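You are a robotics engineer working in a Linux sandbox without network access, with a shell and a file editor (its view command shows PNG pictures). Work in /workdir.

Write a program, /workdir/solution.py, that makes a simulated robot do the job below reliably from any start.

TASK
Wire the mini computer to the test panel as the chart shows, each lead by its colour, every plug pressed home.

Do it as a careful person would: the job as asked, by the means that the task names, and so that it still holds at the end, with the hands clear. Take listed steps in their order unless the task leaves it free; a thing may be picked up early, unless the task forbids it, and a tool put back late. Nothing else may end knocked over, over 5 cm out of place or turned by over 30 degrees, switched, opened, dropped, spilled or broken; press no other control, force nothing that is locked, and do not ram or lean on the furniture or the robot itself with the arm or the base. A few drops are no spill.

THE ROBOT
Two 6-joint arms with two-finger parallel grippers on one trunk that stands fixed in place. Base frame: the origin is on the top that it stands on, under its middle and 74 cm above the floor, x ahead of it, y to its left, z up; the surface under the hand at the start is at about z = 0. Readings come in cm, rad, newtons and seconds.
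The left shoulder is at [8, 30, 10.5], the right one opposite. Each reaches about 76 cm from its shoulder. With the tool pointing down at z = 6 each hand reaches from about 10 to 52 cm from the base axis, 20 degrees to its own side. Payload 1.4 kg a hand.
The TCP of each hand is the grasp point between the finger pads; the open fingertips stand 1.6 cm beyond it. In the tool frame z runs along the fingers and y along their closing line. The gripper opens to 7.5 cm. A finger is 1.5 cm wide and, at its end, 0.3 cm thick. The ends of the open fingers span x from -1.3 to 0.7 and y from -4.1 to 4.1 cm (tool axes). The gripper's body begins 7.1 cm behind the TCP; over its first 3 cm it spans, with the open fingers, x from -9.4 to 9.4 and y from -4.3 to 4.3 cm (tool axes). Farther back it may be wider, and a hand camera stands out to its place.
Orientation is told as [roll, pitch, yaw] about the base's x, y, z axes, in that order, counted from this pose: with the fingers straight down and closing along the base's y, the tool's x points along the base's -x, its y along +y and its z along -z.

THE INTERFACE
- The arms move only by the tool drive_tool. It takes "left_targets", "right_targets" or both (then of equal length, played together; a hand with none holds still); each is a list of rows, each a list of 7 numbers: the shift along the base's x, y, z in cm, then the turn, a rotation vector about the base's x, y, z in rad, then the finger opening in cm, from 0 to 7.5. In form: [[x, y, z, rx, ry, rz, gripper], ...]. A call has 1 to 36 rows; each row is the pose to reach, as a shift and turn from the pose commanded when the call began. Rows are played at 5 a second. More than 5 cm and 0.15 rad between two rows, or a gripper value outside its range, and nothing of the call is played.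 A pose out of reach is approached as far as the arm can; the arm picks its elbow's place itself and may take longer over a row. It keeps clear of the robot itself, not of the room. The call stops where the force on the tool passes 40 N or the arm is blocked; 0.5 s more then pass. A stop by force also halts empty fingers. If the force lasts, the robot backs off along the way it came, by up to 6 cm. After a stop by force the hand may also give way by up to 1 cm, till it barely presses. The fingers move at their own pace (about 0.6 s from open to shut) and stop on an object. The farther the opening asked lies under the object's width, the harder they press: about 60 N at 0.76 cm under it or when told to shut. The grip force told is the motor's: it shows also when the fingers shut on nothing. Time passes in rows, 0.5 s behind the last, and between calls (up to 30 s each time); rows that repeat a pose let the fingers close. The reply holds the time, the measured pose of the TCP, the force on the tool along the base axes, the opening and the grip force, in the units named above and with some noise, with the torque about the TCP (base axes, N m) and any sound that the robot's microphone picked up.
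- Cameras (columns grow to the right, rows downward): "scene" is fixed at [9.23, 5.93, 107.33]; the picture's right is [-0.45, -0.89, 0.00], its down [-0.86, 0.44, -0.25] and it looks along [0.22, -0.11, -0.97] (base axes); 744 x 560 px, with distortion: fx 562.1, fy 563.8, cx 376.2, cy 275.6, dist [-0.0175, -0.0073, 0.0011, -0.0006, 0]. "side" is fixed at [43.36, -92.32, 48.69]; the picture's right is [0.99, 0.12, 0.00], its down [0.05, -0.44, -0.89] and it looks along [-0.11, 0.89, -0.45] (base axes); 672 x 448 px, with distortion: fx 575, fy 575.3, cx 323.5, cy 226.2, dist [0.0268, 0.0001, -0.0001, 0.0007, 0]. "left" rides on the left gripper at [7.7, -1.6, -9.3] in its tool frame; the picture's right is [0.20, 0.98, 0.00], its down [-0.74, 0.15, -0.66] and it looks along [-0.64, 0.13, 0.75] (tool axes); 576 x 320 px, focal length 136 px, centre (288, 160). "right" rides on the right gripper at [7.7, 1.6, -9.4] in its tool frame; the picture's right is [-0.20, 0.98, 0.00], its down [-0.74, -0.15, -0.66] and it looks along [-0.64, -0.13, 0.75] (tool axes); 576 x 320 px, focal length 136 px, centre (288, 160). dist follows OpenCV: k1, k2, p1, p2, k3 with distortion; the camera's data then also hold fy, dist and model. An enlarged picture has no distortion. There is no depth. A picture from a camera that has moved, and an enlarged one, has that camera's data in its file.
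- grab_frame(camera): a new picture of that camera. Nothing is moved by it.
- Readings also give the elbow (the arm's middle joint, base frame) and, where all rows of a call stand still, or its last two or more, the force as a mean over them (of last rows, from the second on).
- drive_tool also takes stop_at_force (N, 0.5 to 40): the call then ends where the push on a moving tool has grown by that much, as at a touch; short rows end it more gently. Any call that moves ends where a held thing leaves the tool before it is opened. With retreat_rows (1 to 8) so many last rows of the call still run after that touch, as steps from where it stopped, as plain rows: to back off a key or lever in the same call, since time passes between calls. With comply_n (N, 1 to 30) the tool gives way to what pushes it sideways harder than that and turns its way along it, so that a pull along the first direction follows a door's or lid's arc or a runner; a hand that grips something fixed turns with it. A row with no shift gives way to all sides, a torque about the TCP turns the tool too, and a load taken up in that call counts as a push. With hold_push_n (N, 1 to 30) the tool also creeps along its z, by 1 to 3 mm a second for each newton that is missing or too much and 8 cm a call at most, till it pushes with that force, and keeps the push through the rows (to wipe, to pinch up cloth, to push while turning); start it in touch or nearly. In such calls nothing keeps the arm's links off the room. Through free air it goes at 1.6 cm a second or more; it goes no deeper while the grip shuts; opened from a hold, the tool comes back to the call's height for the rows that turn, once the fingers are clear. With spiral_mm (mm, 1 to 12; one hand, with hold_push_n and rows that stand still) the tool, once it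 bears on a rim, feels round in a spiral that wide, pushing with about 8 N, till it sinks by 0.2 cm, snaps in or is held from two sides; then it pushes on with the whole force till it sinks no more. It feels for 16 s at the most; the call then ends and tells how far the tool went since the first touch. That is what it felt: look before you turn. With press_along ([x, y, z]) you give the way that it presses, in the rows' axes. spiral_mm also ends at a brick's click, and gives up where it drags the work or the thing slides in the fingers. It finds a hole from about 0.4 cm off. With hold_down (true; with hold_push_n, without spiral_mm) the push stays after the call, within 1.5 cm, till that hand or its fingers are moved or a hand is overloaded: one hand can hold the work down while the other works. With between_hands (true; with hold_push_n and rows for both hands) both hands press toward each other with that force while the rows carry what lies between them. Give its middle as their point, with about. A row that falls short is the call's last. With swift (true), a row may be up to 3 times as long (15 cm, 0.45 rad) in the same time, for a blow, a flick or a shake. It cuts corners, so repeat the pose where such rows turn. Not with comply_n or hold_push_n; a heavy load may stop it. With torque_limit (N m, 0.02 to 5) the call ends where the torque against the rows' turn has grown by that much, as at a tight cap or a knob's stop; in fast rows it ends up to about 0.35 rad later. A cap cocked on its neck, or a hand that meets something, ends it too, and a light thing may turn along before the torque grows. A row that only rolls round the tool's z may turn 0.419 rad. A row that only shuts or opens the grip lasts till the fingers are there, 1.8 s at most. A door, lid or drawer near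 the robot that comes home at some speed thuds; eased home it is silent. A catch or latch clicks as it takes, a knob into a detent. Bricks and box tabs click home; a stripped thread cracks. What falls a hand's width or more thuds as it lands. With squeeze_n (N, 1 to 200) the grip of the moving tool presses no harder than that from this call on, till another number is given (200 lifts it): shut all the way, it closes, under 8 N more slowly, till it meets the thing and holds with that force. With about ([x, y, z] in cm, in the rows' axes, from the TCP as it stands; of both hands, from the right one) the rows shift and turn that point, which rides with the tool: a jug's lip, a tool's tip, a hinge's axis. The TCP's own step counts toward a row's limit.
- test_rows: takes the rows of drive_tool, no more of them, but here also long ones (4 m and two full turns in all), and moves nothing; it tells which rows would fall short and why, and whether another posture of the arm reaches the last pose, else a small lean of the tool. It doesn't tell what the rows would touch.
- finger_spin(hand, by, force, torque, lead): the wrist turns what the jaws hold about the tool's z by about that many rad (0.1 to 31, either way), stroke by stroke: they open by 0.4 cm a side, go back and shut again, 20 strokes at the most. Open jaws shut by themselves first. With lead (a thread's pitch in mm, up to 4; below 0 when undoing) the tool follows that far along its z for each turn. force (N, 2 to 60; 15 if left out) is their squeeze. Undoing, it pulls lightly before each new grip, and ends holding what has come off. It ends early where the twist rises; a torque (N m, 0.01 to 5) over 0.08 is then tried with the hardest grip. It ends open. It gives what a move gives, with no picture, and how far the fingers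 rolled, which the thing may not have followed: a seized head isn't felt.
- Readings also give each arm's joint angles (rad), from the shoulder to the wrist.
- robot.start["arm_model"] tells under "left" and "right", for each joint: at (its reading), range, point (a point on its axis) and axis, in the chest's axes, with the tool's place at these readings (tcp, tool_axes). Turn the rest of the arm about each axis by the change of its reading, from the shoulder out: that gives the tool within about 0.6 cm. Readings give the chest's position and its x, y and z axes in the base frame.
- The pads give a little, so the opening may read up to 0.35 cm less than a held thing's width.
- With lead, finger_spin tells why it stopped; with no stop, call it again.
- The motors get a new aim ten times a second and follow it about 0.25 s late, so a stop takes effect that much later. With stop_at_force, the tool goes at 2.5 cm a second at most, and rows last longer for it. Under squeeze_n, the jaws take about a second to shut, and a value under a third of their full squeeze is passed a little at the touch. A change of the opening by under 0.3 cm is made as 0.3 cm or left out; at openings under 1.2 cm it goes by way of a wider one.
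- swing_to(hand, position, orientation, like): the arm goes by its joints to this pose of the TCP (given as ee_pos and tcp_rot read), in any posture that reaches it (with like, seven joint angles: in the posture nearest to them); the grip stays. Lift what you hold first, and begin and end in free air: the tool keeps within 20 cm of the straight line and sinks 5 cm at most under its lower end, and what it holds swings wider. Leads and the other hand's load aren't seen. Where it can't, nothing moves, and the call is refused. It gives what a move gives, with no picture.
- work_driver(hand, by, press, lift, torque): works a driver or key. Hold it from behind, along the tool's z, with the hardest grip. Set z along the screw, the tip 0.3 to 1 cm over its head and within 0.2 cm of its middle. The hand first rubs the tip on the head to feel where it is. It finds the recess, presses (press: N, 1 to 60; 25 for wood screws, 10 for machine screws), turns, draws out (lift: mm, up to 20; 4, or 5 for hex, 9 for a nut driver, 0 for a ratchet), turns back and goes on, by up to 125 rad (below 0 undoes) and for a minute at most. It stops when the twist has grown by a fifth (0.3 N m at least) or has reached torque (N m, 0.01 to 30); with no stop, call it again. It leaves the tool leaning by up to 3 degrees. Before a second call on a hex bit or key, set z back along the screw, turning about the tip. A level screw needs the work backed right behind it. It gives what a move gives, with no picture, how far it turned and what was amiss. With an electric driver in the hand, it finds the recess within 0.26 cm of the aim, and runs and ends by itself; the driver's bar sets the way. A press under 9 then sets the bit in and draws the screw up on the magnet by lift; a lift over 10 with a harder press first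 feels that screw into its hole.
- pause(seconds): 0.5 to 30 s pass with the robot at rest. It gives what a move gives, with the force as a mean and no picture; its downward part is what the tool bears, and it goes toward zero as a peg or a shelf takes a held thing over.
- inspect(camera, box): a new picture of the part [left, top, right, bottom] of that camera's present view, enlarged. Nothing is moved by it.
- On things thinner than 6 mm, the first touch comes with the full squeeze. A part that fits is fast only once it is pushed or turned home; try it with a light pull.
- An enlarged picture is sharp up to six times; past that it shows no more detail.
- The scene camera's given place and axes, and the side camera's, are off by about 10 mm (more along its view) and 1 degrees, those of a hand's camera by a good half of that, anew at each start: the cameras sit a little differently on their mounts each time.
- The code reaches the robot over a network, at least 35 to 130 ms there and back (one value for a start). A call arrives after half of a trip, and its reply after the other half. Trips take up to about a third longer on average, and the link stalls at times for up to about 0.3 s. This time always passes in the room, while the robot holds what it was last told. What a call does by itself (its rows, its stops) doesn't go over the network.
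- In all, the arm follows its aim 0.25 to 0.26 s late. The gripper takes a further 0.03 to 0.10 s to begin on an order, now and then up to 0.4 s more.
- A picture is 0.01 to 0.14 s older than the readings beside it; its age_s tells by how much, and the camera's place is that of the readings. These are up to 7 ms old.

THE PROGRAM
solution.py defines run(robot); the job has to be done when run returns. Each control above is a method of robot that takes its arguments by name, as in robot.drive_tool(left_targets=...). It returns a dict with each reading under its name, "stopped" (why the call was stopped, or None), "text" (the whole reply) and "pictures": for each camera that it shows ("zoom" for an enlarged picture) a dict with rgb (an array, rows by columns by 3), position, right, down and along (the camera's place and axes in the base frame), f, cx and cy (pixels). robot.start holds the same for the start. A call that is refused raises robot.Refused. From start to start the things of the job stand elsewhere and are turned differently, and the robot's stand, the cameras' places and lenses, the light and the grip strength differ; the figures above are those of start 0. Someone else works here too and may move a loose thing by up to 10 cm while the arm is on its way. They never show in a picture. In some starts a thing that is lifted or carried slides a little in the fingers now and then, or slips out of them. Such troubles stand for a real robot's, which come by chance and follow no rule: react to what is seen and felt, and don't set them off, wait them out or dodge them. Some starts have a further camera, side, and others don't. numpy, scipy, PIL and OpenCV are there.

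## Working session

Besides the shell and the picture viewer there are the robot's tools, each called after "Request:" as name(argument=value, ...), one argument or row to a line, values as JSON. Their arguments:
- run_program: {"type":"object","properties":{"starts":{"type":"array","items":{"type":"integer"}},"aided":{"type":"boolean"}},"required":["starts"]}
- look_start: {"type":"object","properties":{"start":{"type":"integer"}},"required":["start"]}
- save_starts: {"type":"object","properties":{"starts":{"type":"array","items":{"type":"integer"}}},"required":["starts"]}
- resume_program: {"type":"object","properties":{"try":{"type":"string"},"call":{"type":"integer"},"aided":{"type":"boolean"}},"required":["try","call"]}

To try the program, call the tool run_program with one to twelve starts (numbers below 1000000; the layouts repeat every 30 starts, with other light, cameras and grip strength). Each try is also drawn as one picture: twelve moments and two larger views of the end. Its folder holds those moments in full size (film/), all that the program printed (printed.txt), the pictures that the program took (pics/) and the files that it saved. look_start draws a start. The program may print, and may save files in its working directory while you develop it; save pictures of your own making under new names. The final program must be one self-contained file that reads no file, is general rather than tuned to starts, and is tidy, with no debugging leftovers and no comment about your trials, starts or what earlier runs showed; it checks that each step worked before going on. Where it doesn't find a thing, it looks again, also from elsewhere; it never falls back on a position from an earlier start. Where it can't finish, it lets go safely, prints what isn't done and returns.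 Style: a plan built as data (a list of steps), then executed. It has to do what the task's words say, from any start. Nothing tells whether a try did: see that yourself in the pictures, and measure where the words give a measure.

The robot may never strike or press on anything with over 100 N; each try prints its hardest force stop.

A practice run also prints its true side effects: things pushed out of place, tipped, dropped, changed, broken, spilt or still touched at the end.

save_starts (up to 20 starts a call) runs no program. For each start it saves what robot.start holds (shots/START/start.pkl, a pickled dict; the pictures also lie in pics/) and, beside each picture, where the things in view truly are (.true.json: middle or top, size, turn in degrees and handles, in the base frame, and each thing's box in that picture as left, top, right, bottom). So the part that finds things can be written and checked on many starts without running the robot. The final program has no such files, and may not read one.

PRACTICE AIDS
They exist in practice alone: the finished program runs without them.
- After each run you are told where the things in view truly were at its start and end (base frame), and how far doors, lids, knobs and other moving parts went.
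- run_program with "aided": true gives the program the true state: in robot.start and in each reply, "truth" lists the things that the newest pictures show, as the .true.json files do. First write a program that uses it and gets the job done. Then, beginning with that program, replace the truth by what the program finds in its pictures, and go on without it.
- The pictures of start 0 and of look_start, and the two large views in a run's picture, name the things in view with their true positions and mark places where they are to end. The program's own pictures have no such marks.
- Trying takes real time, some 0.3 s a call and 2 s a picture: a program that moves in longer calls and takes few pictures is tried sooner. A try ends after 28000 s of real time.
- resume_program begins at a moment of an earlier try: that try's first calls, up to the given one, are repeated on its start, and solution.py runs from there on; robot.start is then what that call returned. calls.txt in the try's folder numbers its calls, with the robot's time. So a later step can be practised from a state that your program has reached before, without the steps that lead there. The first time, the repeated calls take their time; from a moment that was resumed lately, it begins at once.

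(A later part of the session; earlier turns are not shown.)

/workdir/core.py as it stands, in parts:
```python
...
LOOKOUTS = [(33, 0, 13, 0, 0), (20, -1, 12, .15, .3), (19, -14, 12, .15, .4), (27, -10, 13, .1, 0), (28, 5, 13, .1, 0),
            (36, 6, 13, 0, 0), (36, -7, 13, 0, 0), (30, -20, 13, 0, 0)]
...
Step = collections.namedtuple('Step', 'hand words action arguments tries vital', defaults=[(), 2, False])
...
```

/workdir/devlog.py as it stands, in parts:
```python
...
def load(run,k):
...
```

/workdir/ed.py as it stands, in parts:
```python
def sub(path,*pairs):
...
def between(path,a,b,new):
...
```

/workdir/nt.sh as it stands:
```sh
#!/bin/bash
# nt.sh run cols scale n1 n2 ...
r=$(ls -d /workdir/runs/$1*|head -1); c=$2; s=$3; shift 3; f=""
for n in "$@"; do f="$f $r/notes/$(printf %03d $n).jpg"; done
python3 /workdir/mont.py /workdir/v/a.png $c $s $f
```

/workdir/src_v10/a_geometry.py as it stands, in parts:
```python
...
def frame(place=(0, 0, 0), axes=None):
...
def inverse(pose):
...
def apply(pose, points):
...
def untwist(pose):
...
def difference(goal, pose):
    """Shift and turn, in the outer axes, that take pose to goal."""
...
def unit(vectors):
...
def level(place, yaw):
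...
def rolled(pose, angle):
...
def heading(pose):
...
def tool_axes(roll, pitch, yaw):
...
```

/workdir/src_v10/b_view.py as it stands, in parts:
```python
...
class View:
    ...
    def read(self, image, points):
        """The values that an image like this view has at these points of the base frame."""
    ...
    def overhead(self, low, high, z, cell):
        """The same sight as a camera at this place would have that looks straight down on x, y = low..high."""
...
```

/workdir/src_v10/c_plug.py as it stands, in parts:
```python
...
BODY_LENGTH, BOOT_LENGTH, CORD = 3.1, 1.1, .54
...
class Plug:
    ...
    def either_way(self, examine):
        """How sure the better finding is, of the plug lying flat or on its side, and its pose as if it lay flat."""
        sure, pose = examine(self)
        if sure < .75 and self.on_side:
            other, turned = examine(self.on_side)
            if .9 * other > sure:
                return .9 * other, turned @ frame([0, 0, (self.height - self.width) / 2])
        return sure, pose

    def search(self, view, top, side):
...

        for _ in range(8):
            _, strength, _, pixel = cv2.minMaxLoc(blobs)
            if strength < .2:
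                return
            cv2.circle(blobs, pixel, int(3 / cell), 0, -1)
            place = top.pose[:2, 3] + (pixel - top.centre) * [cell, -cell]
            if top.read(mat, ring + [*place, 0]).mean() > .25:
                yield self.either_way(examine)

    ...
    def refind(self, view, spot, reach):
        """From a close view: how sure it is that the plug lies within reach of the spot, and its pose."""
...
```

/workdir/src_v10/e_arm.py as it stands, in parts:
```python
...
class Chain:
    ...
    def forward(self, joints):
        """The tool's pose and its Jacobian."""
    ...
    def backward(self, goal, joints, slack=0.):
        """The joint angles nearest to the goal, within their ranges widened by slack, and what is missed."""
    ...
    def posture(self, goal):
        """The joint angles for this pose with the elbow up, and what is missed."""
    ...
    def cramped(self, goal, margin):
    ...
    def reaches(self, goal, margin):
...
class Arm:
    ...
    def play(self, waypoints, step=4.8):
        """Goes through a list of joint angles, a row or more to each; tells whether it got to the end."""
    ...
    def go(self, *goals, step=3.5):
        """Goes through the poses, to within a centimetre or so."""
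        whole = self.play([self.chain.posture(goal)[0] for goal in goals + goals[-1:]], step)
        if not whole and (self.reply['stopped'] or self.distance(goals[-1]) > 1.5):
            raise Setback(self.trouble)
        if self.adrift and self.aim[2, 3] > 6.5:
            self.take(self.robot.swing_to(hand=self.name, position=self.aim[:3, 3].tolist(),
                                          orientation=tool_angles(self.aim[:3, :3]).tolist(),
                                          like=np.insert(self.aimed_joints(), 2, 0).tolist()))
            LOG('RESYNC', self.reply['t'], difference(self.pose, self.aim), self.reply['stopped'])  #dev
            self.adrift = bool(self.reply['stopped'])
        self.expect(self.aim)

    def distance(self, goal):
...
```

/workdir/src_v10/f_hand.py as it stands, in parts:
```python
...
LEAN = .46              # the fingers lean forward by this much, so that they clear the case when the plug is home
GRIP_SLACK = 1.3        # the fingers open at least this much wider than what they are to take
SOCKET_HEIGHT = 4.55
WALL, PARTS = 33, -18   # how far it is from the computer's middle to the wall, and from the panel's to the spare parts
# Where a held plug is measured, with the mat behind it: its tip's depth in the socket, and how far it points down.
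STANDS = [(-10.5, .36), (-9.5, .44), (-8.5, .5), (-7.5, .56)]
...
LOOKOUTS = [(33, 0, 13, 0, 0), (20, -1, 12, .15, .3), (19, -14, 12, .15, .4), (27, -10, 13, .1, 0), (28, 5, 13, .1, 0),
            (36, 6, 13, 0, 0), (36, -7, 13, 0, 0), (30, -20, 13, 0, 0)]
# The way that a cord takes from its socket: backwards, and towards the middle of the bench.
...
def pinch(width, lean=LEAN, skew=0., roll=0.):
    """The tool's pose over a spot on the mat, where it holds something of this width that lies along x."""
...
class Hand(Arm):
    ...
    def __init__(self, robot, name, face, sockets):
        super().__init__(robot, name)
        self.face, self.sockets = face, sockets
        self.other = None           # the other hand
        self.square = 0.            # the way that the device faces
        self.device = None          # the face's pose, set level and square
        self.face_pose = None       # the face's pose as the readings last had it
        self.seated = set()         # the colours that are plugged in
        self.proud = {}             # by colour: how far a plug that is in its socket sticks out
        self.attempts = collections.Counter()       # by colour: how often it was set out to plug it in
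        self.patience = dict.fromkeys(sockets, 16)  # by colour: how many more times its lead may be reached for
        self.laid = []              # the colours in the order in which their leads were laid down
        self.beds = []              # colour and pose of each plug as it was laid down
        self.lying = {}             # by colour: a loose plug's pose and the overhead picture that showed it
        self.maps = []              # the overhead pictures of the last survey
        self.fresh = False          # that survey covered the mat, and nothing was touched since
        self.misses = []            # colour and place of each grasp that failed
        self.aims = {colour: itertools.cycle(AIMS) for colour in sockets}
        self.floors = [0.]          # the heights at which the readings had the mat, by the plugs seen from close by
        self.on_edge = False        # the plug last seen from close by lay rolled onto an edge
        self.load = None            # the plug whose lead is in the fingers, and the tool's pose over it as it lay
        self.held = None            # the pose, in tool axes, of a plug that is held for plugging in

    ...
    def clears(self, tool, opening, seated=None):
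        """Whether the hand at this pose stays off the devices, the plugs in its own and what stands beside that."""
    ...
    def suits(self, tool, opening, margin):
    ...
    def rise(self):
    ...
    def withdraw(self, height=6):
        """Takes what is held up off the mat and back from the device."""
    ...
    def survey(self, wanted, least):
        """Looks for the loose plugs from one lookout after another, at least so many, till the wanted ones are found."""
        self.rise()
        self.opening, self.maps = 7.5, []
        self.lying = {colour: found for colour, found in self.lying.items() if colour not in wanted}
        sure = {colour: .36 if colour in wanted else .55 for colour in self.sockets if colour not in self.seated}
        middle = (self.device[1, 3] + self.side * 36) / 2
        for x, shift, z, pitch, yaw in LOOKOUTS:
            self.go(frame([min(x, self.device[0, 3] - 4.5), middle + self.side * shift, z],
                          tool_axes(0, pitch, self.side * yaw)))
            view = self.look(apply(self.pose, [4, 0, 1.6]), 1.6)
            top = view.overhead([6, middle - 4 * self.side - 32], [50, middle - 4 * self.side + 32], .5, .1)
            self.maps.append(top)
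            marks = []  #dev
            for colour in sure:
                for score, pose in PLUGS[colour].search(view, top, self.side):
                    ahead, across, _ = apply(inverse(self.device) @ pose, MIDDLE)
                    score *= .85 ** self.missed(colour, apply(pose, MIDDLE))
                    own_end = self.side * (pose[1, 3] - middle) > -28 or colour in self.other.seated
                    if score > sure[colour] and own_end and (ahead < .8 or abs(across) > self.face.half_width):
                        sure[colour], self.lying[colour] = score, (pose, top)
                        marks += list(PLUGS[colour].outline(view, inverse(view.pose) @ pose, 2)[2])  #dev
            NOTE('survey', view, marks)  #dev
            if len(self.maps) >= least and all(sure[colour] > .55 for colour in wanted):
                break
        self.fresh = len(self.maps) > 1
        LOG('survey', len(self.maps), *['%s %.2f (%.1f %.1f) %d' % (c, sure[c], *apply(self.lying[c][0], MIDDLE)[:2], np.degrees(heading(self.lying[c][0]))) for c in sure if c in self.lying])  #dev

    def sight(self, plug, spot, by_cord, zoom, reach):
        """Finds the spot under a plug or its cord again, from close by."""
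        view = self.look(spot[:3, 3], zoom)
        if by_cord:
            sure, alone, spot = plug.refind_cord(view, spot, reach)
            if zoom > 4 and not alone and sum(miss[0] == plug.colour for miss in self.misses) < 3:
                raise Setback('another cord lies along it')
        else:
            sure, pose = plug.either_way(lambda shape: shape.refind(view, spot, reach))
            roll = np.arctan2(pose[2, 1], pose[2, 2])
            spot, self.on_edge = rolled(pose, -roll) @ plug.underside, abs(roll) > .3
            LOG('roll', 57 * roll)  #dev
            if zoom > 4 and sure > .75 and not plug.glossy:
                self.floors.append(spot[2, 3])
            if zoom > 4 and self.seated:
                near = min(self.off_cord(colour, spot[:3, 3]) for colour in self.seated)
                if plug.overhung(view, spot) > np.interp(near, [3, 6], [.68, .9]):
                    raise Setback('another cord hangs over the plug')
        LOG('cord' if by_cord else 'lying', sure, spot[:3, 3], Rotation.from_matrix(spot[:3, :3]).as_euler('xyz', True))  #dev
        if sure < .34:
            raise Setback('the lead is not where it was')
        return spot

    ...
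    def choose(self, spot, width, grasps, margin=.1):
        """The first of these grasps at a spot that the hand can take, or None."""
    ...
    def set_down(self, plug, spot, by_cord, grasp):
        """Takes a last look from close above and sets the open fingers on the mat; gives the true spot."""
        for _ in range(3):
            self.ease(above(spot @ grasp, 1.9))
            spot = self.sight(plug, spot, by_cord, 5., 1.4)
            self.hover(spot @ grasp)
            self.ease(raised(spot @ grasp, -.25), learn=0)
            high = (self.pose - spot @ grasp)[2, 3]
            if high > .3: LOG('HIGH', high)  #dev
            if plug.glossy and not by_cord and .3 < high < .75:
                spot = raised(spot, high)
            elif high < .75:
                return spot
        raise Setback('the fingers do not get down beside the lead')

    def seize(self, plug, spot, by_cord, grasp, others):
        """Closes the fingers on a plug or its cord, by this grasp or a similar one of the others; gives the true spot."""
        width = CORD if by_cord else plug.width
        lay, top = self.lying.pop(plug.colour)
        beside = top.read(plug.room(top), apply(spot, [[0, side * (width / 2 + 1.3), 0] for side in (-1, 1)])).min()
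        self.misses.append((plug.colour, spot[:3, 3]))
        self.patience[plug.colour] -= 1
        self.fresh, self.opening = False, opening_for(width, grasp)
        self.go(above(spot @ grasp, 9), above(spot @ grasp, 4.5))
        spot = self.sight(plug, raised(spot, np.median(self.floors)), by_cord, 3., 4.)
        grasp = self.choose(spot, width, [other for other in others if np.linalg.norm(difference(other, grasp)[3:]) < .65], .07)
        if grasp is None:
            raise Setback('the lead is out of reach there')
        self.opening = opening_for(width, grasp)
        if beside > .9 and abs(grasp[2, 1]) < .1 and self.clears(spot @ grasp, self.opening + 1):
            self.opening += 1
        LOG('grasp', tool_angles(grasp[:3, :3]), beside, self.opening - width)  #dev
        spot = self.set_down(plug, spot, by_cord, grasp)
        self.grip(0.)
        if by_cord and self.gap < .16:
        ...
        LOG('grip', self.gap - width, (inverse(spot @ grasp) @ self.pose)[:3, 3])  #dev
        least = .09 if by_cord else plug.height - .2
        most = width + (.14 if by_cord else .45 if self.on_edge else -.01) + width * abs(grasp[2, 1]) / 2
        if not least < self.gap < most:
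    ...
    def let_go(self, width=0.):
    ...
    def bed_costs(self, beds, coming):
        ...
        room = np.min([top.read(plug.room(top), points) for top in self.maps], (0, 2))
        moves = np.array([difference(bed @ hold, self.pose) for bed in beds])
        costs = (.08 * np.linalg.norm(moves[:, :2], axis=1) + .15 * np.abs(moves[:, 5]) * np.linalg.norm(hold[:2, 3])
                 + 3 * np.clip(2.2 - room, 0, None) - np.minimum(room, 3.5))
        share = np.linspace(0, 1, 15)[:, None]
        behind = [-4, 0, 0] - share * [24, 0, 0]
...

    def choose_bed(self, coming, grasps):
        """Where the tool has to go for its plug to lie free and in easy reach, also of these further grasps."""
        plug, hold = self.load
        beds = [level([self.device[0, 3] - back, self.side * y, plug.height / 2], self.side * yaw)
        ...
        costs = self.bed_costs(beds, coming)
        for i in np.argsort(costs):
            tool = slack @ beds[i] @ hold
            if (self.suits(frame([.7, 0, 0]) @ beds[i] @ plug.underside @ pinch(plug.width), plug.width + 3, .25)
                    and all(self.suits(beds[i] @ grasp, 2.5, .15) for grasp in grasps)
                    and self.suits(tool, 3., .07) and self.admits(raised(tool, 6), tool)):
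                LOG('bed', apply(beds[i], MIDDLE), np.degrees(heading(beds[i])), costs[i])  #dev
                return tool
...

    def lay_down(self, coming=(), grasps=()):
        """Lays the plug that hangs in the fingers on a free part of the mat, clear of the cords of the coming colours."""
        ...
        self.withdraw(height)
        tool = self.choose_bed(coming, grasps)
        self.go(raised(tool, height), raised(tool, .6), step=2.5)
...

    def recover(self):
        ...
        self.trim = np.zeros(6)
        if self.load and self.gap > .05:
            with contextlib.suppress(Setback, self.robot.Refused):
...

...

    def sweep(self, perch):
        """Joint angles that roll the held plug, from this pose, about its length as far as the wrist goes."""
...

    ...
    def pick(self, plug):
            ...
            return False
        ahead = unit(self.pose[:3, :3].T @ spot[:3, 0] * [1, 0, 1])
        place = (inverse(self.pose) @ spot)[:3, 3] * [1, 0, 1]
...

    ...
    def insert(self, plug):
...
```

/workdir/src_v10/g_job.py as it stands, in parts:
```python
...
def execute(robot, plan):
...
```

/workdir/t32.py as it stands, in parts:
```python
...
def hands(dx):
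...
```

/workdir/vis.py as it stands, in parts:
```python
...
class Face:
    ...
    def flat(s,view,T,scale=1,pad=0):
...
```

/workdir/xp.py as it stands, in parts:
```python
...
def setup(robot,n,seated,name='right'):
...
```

```bash
cd /workdir && cat > /tmp/e.py <<'E'
from ed import *
sub('e_arm.py',
 ("if self.adrift and self.aim[2, 3] > 6.5:", "if (self.adrift or self.distance(self.aim) > 2) and self.aim[2, 3] > 6.5:"))
sub('c_plug.py',
 ('''"""How sure the better finding is, of the plug lying flat or on its side, and its pose as if it lay flat."""''',
  '''"""How sure the better finding is, of the plug lying flat or on its side, its pose as if it lay flat, and which it is."""'''),
 ("turned @ frame([0, 0, (self.height - self.width) / 2])\n        return sure, pose\n",
  "turned @ frame([0, 0, (self.height - self.width) / 2]), True\n        return sure, pose, False\n"),
 ("yield self.either_way(examine)", "yield self.either_way(examine)[:2]"))
sub('f_hand.py',
 ("(36, 6, 13, 0, 0), (36, -7, 13, 0, 0), (30, -20, 13, 0, 0)]", "(36, 6, 13, 0, 0), (36, -7, 13, 0, 0), (30, -20, 13, 0, 0), (25, -32, 13, 0, -.5)]"),
 ("        self.on_edge = False        # the plug last seen from close by lay rolled onto an edge\n",
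  "        self.roll = 0.              # how far the plug last seen from close by was rolled from lying flat\n"),
 ("""            top = view.overhead([6, middle - 4 * self.side - 32], [50, middle - 4 * self.side + 32], .5, .1)
""", """            low, high = sorted(middle + self.side * np.array([min(-36, shift - 20), 28]))
            top = view.overhead([6, low], [50, high], .5, .1)
"""),
 ("""            sure, pose = plug.either_way(lambda shape: shape.refind(view, spot, reach))
            roll = np.arctan2(pose[2, 1], pose[2, 2])
            spot, self.on_edge = rolled(pose, -roll) @ plug.underside, abs(roll) > .3
            LOG('roll', 57 * roll)  #dev
""", """            sure, pose, on_side = plug.either_way(lambda shape: shape.refind(view, spot, reach))
            roll = np.arctan2(pose[2, 1], pose[2, 2])
            spot, self.roll = rolled(pose, -roll) @ plug.underside, roll - on_side * np.copysign(np.pi / 2, roll)
            LOG('roll', 57 * self.roll)  #dev
"""),
 ("            if plug.glossy and not by_cord and .3 < high < .75:\n",
  "            if .75 < high < 1.3 if by_cord else plug.glossy and .3 < high < .75:\n"),
 ("""        grasp = self.choose(spot, width, [other for other in others if np.linalg.norm(difference(other, grasp)[3:]) < .65], .07)
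""", """        others = [other for other in others if np.linalg.norm(difference(other, grasp)[3:]) < .65]
        if not by_cord and .45 < abs(self.roll) < 1.15:         # on its edge, it takes fingers that slant the same way
            others[:0] = [rolled(frame([0, 0, slant * width / 2]), slant * np.sign(self.roll)) @ other
                          for slant in (.5, .35) for other in others[:7] if abs(other[2, 1]) < .1]
        grasp = self.choose(spot, width, others, .07)
"""),
 ("least = .09 if by_cord", "least = .05 if by_cord"),
 (".45 if self.on_edge else -.01)", ".45 if .3 < abs(self.roll) < 1.27 else -.01)"),
 ("""                 + 3 * np.clip(2.2 - room, 0, None) - np.minimum(room, 3.5))
""", """                 + 3 * np.clip(2.2 - room, 0, None) - np.minimum(room, 3.5) + 3 * unseen)
"""),
 ("""        moves = np.array([difference(bed @ hold""", """        unseen = np.min([top.read(top.hidden, points) for top in self.maps], 0).mean(1)
        moves = np.array([difference(bed @ hold"""),
 ('''    def choose_bed(self, coming, grasps):
        """Where the tool has to go for its plug to lie free and in easy reach, also of these further grasps."""
''', '''    def choose_bed(self, coming, roll):
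        """Where the tool has to go for its plug to lie free, in easy reach and, if that can be, rolled by so much."""
'''),
 ("""        for i in np.argsort(costs):
            tool = slack @ beds[i] @ hold
""", """        for _, i, angle in sorted((cost + 5 * abs(roll - angle), i, angle)
                                  for i, cost in enumerate(costs) for angle in {0, .6 * roll, roll}):
            tool = slack @ rolled(beds[i], angle) @ hold
"""),
 ("                    and all(self.suits(beds[i] @ grasp, 2.5, .15) for grasp in grasps)\n", ""),
 ("np.degrees(heading(beds[i])), costs[i])  #dev", "np.degrees(heading(beds[i])), costs[i], angle)  #dev"),
 ("def lay_down(self, coming=(), grasps=()):", "def lay_down(self, coming=(), roll=0.):"),
 ("self.choose_bed(coming, grasps)", "self.choose_bed(coming, roll)"),
 ("if self.load and self.gap > .05:", "if self.load and self.gap > .03:"),
)
between('f_hand.py', "    def sweep(self, perch):", "        ahead = unit(self.pose[:3, :3].T", '''    def sweep(self, perch, way):
        """Joint angles that roll the held plug, from this pose, about its length as far as the wrist goes."""
        hold, path = self.load[1], []
        joints = self.chain.posture(perch @ hold)[0]
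        for angle in np.arange(0, 1.55, .1):
            tool = rolled(perch, way * angle) @ hold
            joints, missed = self.chain.backward(tool, joints, -.08)
            if missed > .3 or self.chain.cramped(tool, .05) or not self.clears(tool, 1.) or abs(apply(tool, WRIST)[1]) > 47:
                break
            path.append(joints)
        return path

    def roll_over(self, spot, top):
        """Twists the cord of the plug that is held on its side, by more than the quarter turn since it springs back."""
        plug, neck = self.load[0], spot @ frame([-3.3, 0, 0])
        first = np.sign(self.roll) if .45 < abs(self.roll) < 1.3 else self.side
        grasps = [pinch(CORD, lean, skew, way * slant) for way in (first, -first) for slant in (.55, .4)
                  for lean in (LEAN, .23, 0) for skew in (0, .25, -.25)]
        grasp = self.choose(neck, CORD, grasps)
        if grasp is None:
            return self.lay_down()
        self.let_go()
        self.rise()
        self.lying[plug.colour] = spot @ inverse(plug.underside), top
        self.seize(plug, neck, True, grasp, grasps)
        slant = np.arcsin(self.load[1][2, 1])
        self.load = plug, rolled(np.eye(4), -slant) @ self.load[1]
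        perches = [level([self.device[0, 3] - back, spot[1, 3] + self.side * out, 10], self.side * yaw)
                   for out in (0, -4, 4, -8, -12) for back in (8, 6, 4) for yaw in (.8, .4, 0, -.4, -.8)]
        path = max((self.sweep(perch, -np.sign(slant)) for perch in perches), key=len)
        LOG('sweep', len(path), slant, untwist(self.chain.forward(path[0])[0] @ inverse(self.load[1])))  #dev
        if path:
            self.withdraw()
            self.play(path + path[-1:] + path[:4:-1])
        self.lay_down(roll=-.55 * np.sign(slant))

    def pick(self, plug):
        """Takes a plug by the grasp that it is plugged in with, if it lies so that the hand can; tells whether it did."""
        pose, top = self.lying[plug.colour]
        spot, awkward = pose @ plug.underside, any(miss[0] == plug.colour for miss in self.misses)
        grasps = [pinch(plug.width, LEAN, skew) for skew in (0, .15, -.15, .3, -.3, .45, -.45)]
        self.rise()
        grasp = None if self.missed(plug.colour, spot[:3, 3]) else self.choose(spot, plug.width, grasps)
        if grasp is None:
            return False
        spot = self.seize(plug, spot, False, grasp, grasps)
        if self.gap > plug.width or (plug.on_side and self.gap < (plug.width + plug.height) / 2 - .08):
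            LOG('ONSIDE')  #dev
            if awkward:
                self.lay_down()
            else:
                self.roll_over(spot, top)
            return False
''')
sub('f_hand.py', ("SOCKET_HEIGHT = 4.55\n", "SOCKET_HEIGHT = 4.55\nWRIST = [0, 0, -16.5]   # in tool axes\n"))
E
cat ed.py; PYTHONPATH=. python3 /tmp/e.py && python3 build.py && sed -n '/def sweep/,/# -- plugging in/p' src/f_hand.py | tail -15; grep -n "def sample" -A5 src/*.py; grep -n "ONSIDE" -B12 runs/051_start116*/out.txt | head -30 | cut -c1-100; sed -n 415,424p runs/051_start116*/calls.txt
```

```text
def sub(path,*pairs):
    path='/workdir/src/'+path; s=open(path).read()
    for a,b in pairs:
        assert s.count(a)==1,(path,a,s.count(a))
        s=s.replace(a,b)
    open(path,'w').write(s)
def between(path,a,b,new):
    path='/workdir/src/'+path; s=open(path).read(); i=s.index(a); j=s.index(b,i); open(path,'w').write(s[:i]+new+s[j:])
            return False
        spot = self.seize(plug, spot, False, grasp, grasps)
        if self.gap > plug.width or (plug.on_side and self.gap < (plug.width + plug.height) / 2 - .08):
            LOG('ONSIDE')  #dev
            if awkward:
                self.lay_down()
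            else:
                self.roll_over(spot, top)
            return False
        ahead = unit(self.pose[:3, :3].T @ spot[:3, 0] * [1, 0, 1])
        place = (inverse(self.pose) @ spot)[:3, 3] * [1, 0, 1]
        self.held = frame(place, np.c_[ahead, [0, 1, 0], np.cross(ahead, [0, 1, 0])]) @ inverse(plug.underside)
        return True

    # -- plugging in
src/b_view.py:65:def sample(image, pixels):
src/b_view.py-66-    pixels = np.asarray(pixels, np.float32)
src/b_view.py-67-    return cv2.remap(image, pixels[..., 0], pixels[..., 1], cv2.INTER_LINEAR, borderMode=cv2.BORDER_REPLICATE)
src/b_view.py-68-
src/b_view.py-69-
src/b_view.py-70-def hull(view, points):
643-roll 81.166
644-lying 0.783 [ 21.24 -35.14   0.47] [   0.      6.03 -118.94]
645-grasp [ 0.   -0.46  0.  ] 0.614 1.3
646-  play right 13 t 698.8 at [ 22.03 -34.44   4.23] err [ 0.41  0.02  0.07 -0.96  0.41 -0.03] F [0
647-  note 126 plug yellow 0.20 keep 115
648-  note 127 plug yellow 0.72 keep 115
649-roll -1.84
650-lying 0.642 [ 21.21 -35.29   0.08] [   0.      5.15 -118.1 ]
651-  play right 11 t 702.8 at [ 21.74 -34.57   3.78] err [ 0.42  0.01  0.07 -0.95  0.32  0.26] F [-
652-  play right 13 t 706.0 at [ 21.59 -34.57   1.71] err [ 0.36  0.    0.15 -0.98  0.32  0.26] F [-
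653-  play right 4 t 707.6 at [ 21.59 -34.59   1.71] err [ 0.36 -0.02  0.15 -0.98  0.32  0.2 ] F [-0
654-grip -0.31 [0.03 0.   0.15]
655:ONSIDE
--
671-roll -41.041
672-lying 0.857 [ 24.35 -12.15   0.38] [  0.     1.36 -33.69]
673-grasp [ 0.   -0.46  0.  ] 0.0 1.3
674-  play right 13 t 729.8 at [ 23.92 -12.27   4.07] err [ 0.36 -0.12 -0.03 -0.78 -0.69  0.13] F [0
675-  note 132 plug yellow 0.95 keep 120
676-roll -41.281
677-lying 0.804 [ 24.4  -12.15   0.24] [  0.     1.55 -33.87]
678-  play right 11 t 733.4 at [ 23.73 -11.77   3.94] err [ 0.36 -0.06  0.01 -0.76 -0.76  0.01] F [0
679-  play right 13 t 736.5 at [ 23.82 -11.64   2.28] err [ 0.51 -0.03  0.55 -0.58 -1.53  0.48] F [-
680-HIGH 0.31
681-  play right 4 t 738.1 at [ 23.75 -11.77   2.3 ] err [ 0.44 -0.16  0.57 -0.88 -1.32  0.43] F [-0
682-grip 0.29 [-0.3  -0.05 -0.23]
683:ONSIDE
--
702-  play right 10 t 760.1 at [ 22.15 -11.77   6.73] err [ 0.26  0.12  0.53  0.1  -0.18  0.41] F [0
703-  note 136 plug yellow 0.96 keep 124
415 675.3 s drive_tool
416 676.9 s drive_tool
417 678.4 s drive_tool
418 681.2 s drive_tool
419 682.8 s drive_tool
420 684.4 s drive_tool
421 685.7 s drive_tool
422 689.3 s drive_tool
423 689.4 s inspect
424 690.1 s test_rows
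```

```bash
cd /workdir && cat > solution.py <<'E'
import sys; sys.path.insert(0,'/workdir')
from xp import *
def run(robot):
    H=setup(robot,116,['black','green','white','red'])
    H.other.seated=set(); H.other.device=level([35.4,14.7,4.55],0)
    execute(H.robot,[Step(H,'look at the loose plugs',plan_wiring,[4])])
E
```

```text
(no output)
```

Request:
resume_program(
  try="051_start116",
  call=421,
)

```text
start 116: the program ran to its end; ended at 915 s after 144 calls; force stops 0; side effects: none; picture: runs/052_start116/film.png
truly, at the start (base frame, cm): black test lead middle [32.0, 3.4, 0.3]; black lead plug middle [31.7, 35.7, 0.6], turned 1.0 degrees; black lead plug middle [32.3, -29.0, 0.6], turned -179.0 degrees; green test lead middle [25.9, 1.6, 0.3]; green lead plug middle [24.2, 33.5, 0.6], turned 1.0 degrees; green lead plug middle [27.5, -30.5, 0.6], turned -176.0 degrees; red test lead middle [15.8, 6.2, 0.3]; red lead plug middle [17.7, 37.8, 0.5], turned -4.0 degrees; red lead plug middle [11.8, -24.2, 0.5], turned -170.0 degrees; white test lead middle [24.0, -9.6, 0.2]; white lead plug middle [26.0, 22.6, 0.5], turned -3.0 degrees; white lead plug middle [22.4, -42.0, 0.5], turned 177.0 degrees; yellow test lead middle [13.5, -11.7, 0.3]; yellow lead plug middle [16.0, 20.0, 0.6], turned -7.0 degrees; yellow lead plug middle [13.8, -43.9, 0.6], turned 178.0 degrees; wiring chart middle [56.5, -7.0, 17.9], turned -90.0 degrees
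truly, at the end (base frame, cm): black test lead middle [25.6, 4.3, 1.0]; black lead plug middle [31.8, 35.2, 0.6], turned -12.0 degrees; black lead plug middle [33.9, -20.0, 4.5], turned -90.0 degrees; green test lead middle [24.6, 1.4, 1.0]; green lead plug middle [24.3, 33.3, 0.6], turned 3.0 degrees; green lead plug middle [33.9, -24.1, 4.6], turned -87.0 degrees; red test lead middle [18.7, -9.8, 1.0]; red lead plug middle [18.1, 21.3, 0.5], turned -1.0 degrees; red lead plug middle [34.0, -31.9, 4.6], turned -92.0 degrees; white test lead middle [23.6, -8.6, 0.8]; white lead plug middle [26.0, 22.2, 0.5], turned -7.0 degrees; white lead plug middle [34.0, -28.0, 4.6], turned -89.0 degrees; yellow test lead middle [18.9, -16.0, 1.1]; yellow lead plug middle [15.1, 15.0, 0.6], turned 12.0 degrees; yellow lead plug middle [34.1, -36.0, 4.6], turned -90.0 degrees; thumb nut middle [20.2, -52.3, 1.6], turned 180.0 degrees
The right hand was to plug the yellow lead into TEST NET, but: another cord lies along it
The right hand was to plug the yellow lead into TEST NET, but: another cord lies along it
```

```bash
cd /workdir; python3 sm.py 052_start116 | cut -c1-1500; grep -E "^(roll|sweep|grasp|ONSIDE|grip|bed|SETBACK|held|corner)" runs/052_start116/out.txt | tr -s ' ' | cut -c1-70 | tr '\n' '|'; grep wall runs/052_start116/out.txt | sed -n '1p;$p' | sed 's/.*wall//'
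```

```text
S2 
707 R yellow: 0.83(20.9 -35.5)-120 | grip -0.31 n5 | ONSIDE | !! another cord lies along it n7 
733 R yellow: 0.83(20.9 -35.5)-120 | S1 0.72(20.4 -36.3)-113 | grip -0.31 n11 | ONSIDE | bed(26 -40)-77 c-2.7 | S2 0.76(25.3 -40.7)-81 | grip -0.31 n16 | ONSIDE | !! another cord lies along it n18 | S2 0.74(25.3 -40.8)-81 
800 R yellow: 0.74(25.3 -40.8)-81 | grip -0.31 n24 | ONSIDE | bed(23 -42)-92 c-0.5 | S2 0.75(23.2 -42.8)-90 | grip -0.31 n30 | ONSIDE | HIGH 0.741 | grip -0.38 n32 | bed(28 -41)-63 c-0.8 | S2 0.69(29.4 -37.6)-8 | grip -0.12 n36 | DONE
roll 84.009|grasp [ 0. -0.46 0. ] 1.005 2.3|roll 88.503|grip -0.31 [ 0.07 -0.08 0.07]|ONSIDE|grasp [-0.6 -0.39 0.5 ] 0.992 1.511|SETBACK another cord lies along it|roll -87.058|grasp [ 0. -0.46 0. ] 0.666 1.3|roll 88.382|grip -0.31 [ 0.05 -0.05 -0.02]|ONSIDE|bed [ 25.69 -40.49 0.6 ] -77.349 -2.688 0|roll -3.35|grasp [ 0. -0.46 0. ] 0.728 1.3|roll 86.452|grip -0.31 [-0.11 0.06 -0.04]|ONSIDE|grasp [-0.6 -0.39 0.25] 2.563 1.3|SETBACK another cord lies along it|roll 75.977|grasp [ 0. -0.46 0. ] 0.699 1.3|roll 84.644|grip -0.31 [-0.16 0.2 -0.1 ]|ONSIDE|bed [ 23.07 -42.45 0.6 ] -91.673 -0.453 0|roll 88.95|grasp [ 0. -0.46 0. ] 0.772 1.3|roll 86.179|grip -0.31 [0.05 0. 0.06]|ONSIDE|grasp [-0.6 -0.39 0.25] 2.833 1.3|grip -0.38 [-0.27 0.25 -0.59]|sweep 12 -0.521 [ 29.53 -45.56 10. -0. -0. -0.8 ]|bed [ 28.32 -40.62 0.6 ] -63.025 -0.781 0|roll 0.346|grasp [ 0. -0.46 0. ] 0.761 1.3|roll -0.589|grip -0.12 [-0.11 0.02 -0.01]|held 0.782 [ 0.23 0. 0.04 -0.22 -0.45 -0.76]|corner 0.001 -0.88| 1322/1
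 1722/19
```

```bash
cd /workdir && ./nt.sh 052_start116 3 0.75 5 6 7 16 17 18 31 32 36
```

```text
(no output)
```

View /workdir/v/a.png

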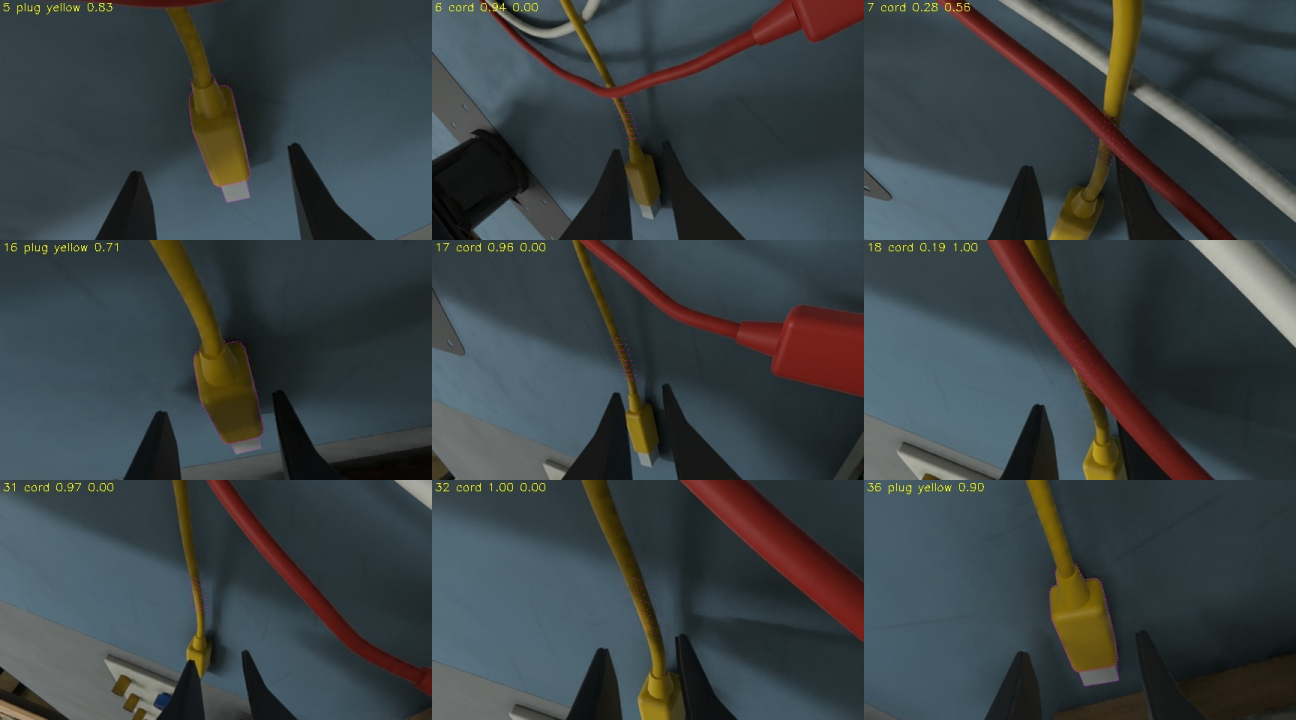

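```bash
cd /workdir && cat runs/051_*/out.txt | grep "^SETBACK" | cut -c1-70 | sort | uniq -c | sort -rn; for r in runs/051_*; do echo "$(basename $r) t=$(grep '^  play' $r/out.txt | tail -1 | awk '{print $5}') setbacks=$(grep -c ^SETBACK $r/out.txt) shifts=$(grep -c ^SHIFT $r/out.txt) wall=$(grep wall $r/out.txt | tail -1 | sed 's/.*wall//')"; done; nproc; uptime
```

```text
     12 SETBACK no part of the lead is seen within reach
     10 SETBACK the fingers did not close on the lead alone
      7 SETBACK something holds the hand up
      6 SETBACK the fingers did not close on the cord
      5 SETBACK the fingers do not get down beside the lead
      3 SETBACK another cord hangs over the plug
      2 SETBACK the lead is out of reach there
      2 SETBACK another cord lies along it
      1 SETBACK the plug sits askew in the fingers
      1 SETBACK the plug does not come within reach
      1 SETBACK the lead is not where it was
      1 SETBACK stopped in row 8 (right hand): the held thing left the tool; t
      1 SETBACK stopped in row 6 (right hand): the held thing left the tool; t
      1 SETBACK stopped in row 5 (left hand): the held thing left the tool; th
      1 SETBACK stopped in row 19 (right hand): the arm was blocked (forearm o
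051_start112 t=832.1 setbacks=0 shifts=7 wall= 1492/91
051_start116 t=1455.9 setbacks=16 shifts=17 wall= 2776/136
051_start118 t=825.3 setbacks=0 shifts=7 wall= 1370/65
051_start123 t=822.8 setbacks=0 shifts=6 wall= 1741/76
051_start124 t=639.0 setbacks=10 shifts=10 wall= 1195/57
051_start125 t=828.1 setbacks=2 shifts=7 wall= 1448/71
051_start126 t=686.1 setbacks=0 shifts=6 wall= 1223/57
051_start127 t=794.8 setbacks=0 shifts=6 wall= 1487/63
051_start128 t=881.1 setbacks=0 shifts=7 wall= 1714/77
051_start129 t=802.1 setbacks=1 shifts=6 wall= 1350/70
051_start130 t=1138.5 setbacks=15 shifts=12 wall= 2118/103
051_start131 t=1284.5 setbacks=10 shifts=16 wall= 1970/138
2
 16:24:13 up 19:14,  0 users,  load average: 0.02, 0.02, 0.00
```

```bash
cd /workdir && python3 sm.py 051_start131 | cut -c1-700 | grep -n "!!\|ONSIDE\|HIGH"; python3 sm.py 051_start125 | grep "!!" | cut -c1-400
```

```text
2:35 R white: 0.83(37.5 -45.5)-90 | SHIFT i0 c1.9 n4 | HIGH 0.358 | grip -1.6 n6 | !! the fingers did not close on the lead alone n6 
3:55 R white: 0.83(37.5 -45.5)-90 | S2 0.67(38.5 -45.6)-90 | SHIFT i12 c5.9 n10 | HIGH 0.511 | grip -0.31 n12 | STOP row 8 (right hand): the held thing left the tool; the comma | !! stopped in row 8 (right hand): the held thing left t n12 | S8 0.81(38.6 -44.9)-59 
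4:114 R white: 0.81(38.6 -44.9)-59 | SHIFT i0 c2.6 n21 | !! the lead is out of reach there n22 
5:122 R white: 0.81(38.6 -44.9)-59 | S2 0.68(38.8 -45.3)-59 | SHIFT i1 c2.8 n26 | HIGH 0.302 | grip -0.34 n28 | bed(24 -40)-92 c-1.9 | S1 0.83(22.1 -40.9)-105 | grip -0.11 n32 | DONE | S2 
6:211 R black: 0.77(14.6 -47.7)-90 | SHIFT i0 c0.0 n39 | grip -0.03 n41 | bed(24 -32)-92 c-1.8 | S1 0.62(26.1 -36.2)-38 | !! another cord hangs over the plug n44 
7:251 R black: 0.62(26.1 -36.2)-38 | S2 0.61(25.8 -36.5)-38 | SHIFT i5 c2.9 n47 | grip -0.34 n49 | bed(21 -13)-34 c-0.5 | S3 0.63(22.0 -11.5)-36 | grip 0.34 n54 | !! the fingers did not close on the lead alone n54 | S8 0.54(21.9 -11.5)-36 
8:329 R black: 0.54(21.9 -11.5)-36 | SHIFT i0 c5.0 n63 | grip 0.37 n65 | bed(24 -32)-92 c1.4 | S2 0.69(24.8 -34.6)-45 | SHIFT i0 c0.0 n68 | grip -0.03 n70 | bed(21 -13)-20 c1.3 | S4 0.58(21.3 -14.6)8 | grip 0.3 n76 | ONSIDE | bed(24 -11)-34 c2.9 | S2 0.67(23.0 -13.5)8 | grip -0.06 n80 | !! the plug sits askew in the fingers n81 | bed(24 -40)-92 c2.3 
13:705 L white: 0.81(36.8 19.5)96 | SHIFT i0 c1.1 n124 | STOP row 5 (left hand): the force on the tool passed its limit a | grip -0.05 n126 | STOP row 5 (left hand): the held thing left the tool; the comman | !! stopped in row 5 (left hand): the held thing left th n126 
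14:726 L white: 0.81(36.8 19.5)96 | S2 0.72(38.2 20.7)75 | SHIFT i4 c2.0 n130 | !! another cord lies along it n132 | S2 0.75(38.3 20.7)75 
15:757 L white: 0.75(38.3 20.7)75 | SHIFT i0 c1.8 n135 | !! the lead is out of reach there n137 
16:766 L white: 0.75(38.3 20.7)75 | S4 0.60(38.3 21.0)75 | SHIFT i2 c1.8 n142 | HIGH 0.34 | grip -0.37 n144 | bed(25 28)77 c-2.4 | S1 0.76(25.0 28.1)75 | grip -0.08 n148 | felt -0.287 | DONE | S3 
19:976 L black: 0.72(15.7 26.1)83 | SHIFT i0 c2.6 n172 | HIGH 1.248 | HIGH 1.251 | HIGH 1.233 | !! the fingers do not get down beside the lead n176 
20:1005 L black: 0.72(15.7 26.1)83 | S2 0.61(15.1 24.6)83 | SHIFT i2 c1.8 n179 | HIGH 0.558 | grip -0.34 n181 | bed(25 26)77 c-2.7 | S1 0.73(24.5 26.0)81 | grip -0.03 n184 | DONE | S3 
21:1091 L red: 0.82(11.7 19.7)89 | SHIFT i1 c1.6 n192 | HIGH 0.628 | grip -0.31 n194 | bed(24 25)63 c0.1 | S2 0.84(22.3 23.0)75 | HIGH 0.302 | grip -0.11 n198 | DONE 
477 L yellow: 0.80(21.7 13.8)83 | SHIFT i0 c0.0 n79 | grip -0.12 n81 | bed(21 11)34 c-0.4 | S2 0.71(20.8 12.9)59 | !! another cord hangs over the plug n85 
519 L yellow: 0.71(20.8 12.9)59 | S2 0.61(20.7 12.9)59 | SHIFT i1 c1.2 n88 | grip -0.33 n90 | bed(21 11)20 c3.4 | S2 0.71(20.4 12.6)38 | !! another cord hangs over the plug n94 | S3 0.70(21.1 11.8)45 
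```

```bash
cd /workdir && cat > /tmp/t.py <<'E'
import sys; sys.path.insert(0,'/workdir')
from t32 import *
for dy in (-5,0,5):
  for H in hands(35.5):
    middle=(H.device[1,3]+dy+H.side*36)/2
    x,shift,z,pitch,yaw=LOOKOUTS[-1]
    p=frame([x,middle+H.side*shift,z],tool_axes(0,pitch,H.side*yaw))
    print(H.name,p[:3,3],H.chain.reaches(p,.1),H.clears(p,7.5),H.chain.posture(p)[0].round(2))
width=1.45; others=[pinch(width,LEAN,s) for s in (0,.15)]
g=[rolled(frame([0, 0, slant * width / 2]), slant * -1) @ other for slant in (.5, .35) for other in others[:7] if abs(other[2, 1]) < .1]
print(np.abs(g[0]-pinch(width,LEAN,0,-.5)).max())
E
python3 /tmp/t.py && cp stub.py solution.py && cat solution.py
```

```text
left [25.  -9.1 13. ] False True [1.06 0.91 0.43 1.54 1.57 0.56]
right [25.   -3.55 13.  ] True True [0.9  0.37 1.37 1.4  1.57 0.4 ]
left [25.  -6.6 13. ] False True [1.04 0.82 0.63 1.54 1.57 0.54]
right [25.   -1.05 13.  ] False True [0.94 0.45 1.25 1.44 1.57 0.44]
left [25.  -4.1 13. ] False True [1.01 0.66 0.92 1.54 1.57 0.51]
right [25.    1.45 13.  ] False True [0.97 0.55 1.11 1.49 1.57 0.47]
0.014916484511952932
import sys; sys.path.insert(0,'/workdir')
from core import run
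```

```bash
cd /workdir && cat > /tmp/t.py <<'E'
import sys; sys.path.insert(0,'/workdir')
from t32 import *
for lo in [(25,-30,12,-.25,-.7),(25,-30,12,-.3,-.9),(24,-29,12,-.25,-.8)]:
  print(lo,[ (H.chain.reaches(p,.03),round(H.chain.posture(p)[0][3],2)) for dy in (-5,0,5) for H in hands(35.5) for middle in [(H.device[1,3]+dy+H.side*36)/2] for x,shift,z,pitch,yaw in [lo] for p in [frame([x,middle+H.side*shift,z],tool_axes(0,pitch,H.side*yaw))]])
H=hands(35.5)[0]
for x,y in ((16.3,-4.6),(22.9,-14.1),(20,-20)):
  print(x,y,[sum(H.suits(level([x,y,0],yaw)@pinch(.54,lean,f,roll),2,.1) for lean in (0,.23,-.23,.46,-.46) for f in (0,np.pi) for roll in (0,.18,-.18,.32,-.32)) for yaw in np.arange(0,3.1,.5)])
E
python3 /tmp/t.py
```

```text
(25, -30, 12, -0.25, -0.7) [(np.True_, np.float64(1.22)), (np.True_, np.float64(1.07)), (np.True_, np.float64(1.17)), (np.True_, np.float64(1.08)), (np.True_, np.float64(1.13)), (np.True_, np.float64(1.1))]
(25, -30, 12, -0.3, -0.9) [(np.True_, np.float64(1.12)), (np.True_, np.float64(1.01)), (np.True_, np.float64(1.08)), (np.True_, np.float64(1.01)), (np.True_, np.float64(1.05)), (np.True_, np.float64(1.03))]
(24, -29, 12, -0.25, -0.8) [(np.True_, np.float64(1.18)), (np.True_, np.float64(1.06)), (np.True_, np.float64(1.14)), (np.True_, np.float64(1.07)), (np.True_, np.float64(1.11)), (np.True_, np.float64(1.08))]
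16.3 -4.6 [np.int64(37), np.int64(37), np.int64(19), np.int64(18), np.int64(16), np.int64(17), np.int64(33)]
22.9 -14.1 [np.int64(21), np.int64(27), np.int64(10), np.int64(11), np.int64(10), np.int64(11), np.int64(17)]
20 -20 [np.int64(17), np.int64(17), np.int64(6), np.int64(7), np.int64(7), np.int64(6), np.int64(16)]
```

```bash
cd /workdir && sed -i 's/(25, -32, 13, 0, -.5)\]/(25, -30, 12, -.25, -.7)]/' src/f_hand.py && python3 build.py && cp -r src src_v11 && grep -n "^LOOKOUTS" -A1 core.py
```

```text
970:LOOKOUTS = [(33, 0, 13, 0, 0), (20, -1, 12, .15, .3), (19, -14, 12, .15, .4), (27, -10, 13, .1, 0), (28, 5, 13, .1, 0),
971-            (36, 6, 13, 0, 0), (36, -7, 13, 0, 0), (30, -20, 13, 0, 0), (25, -30, 12, -.25, -.7)]
```

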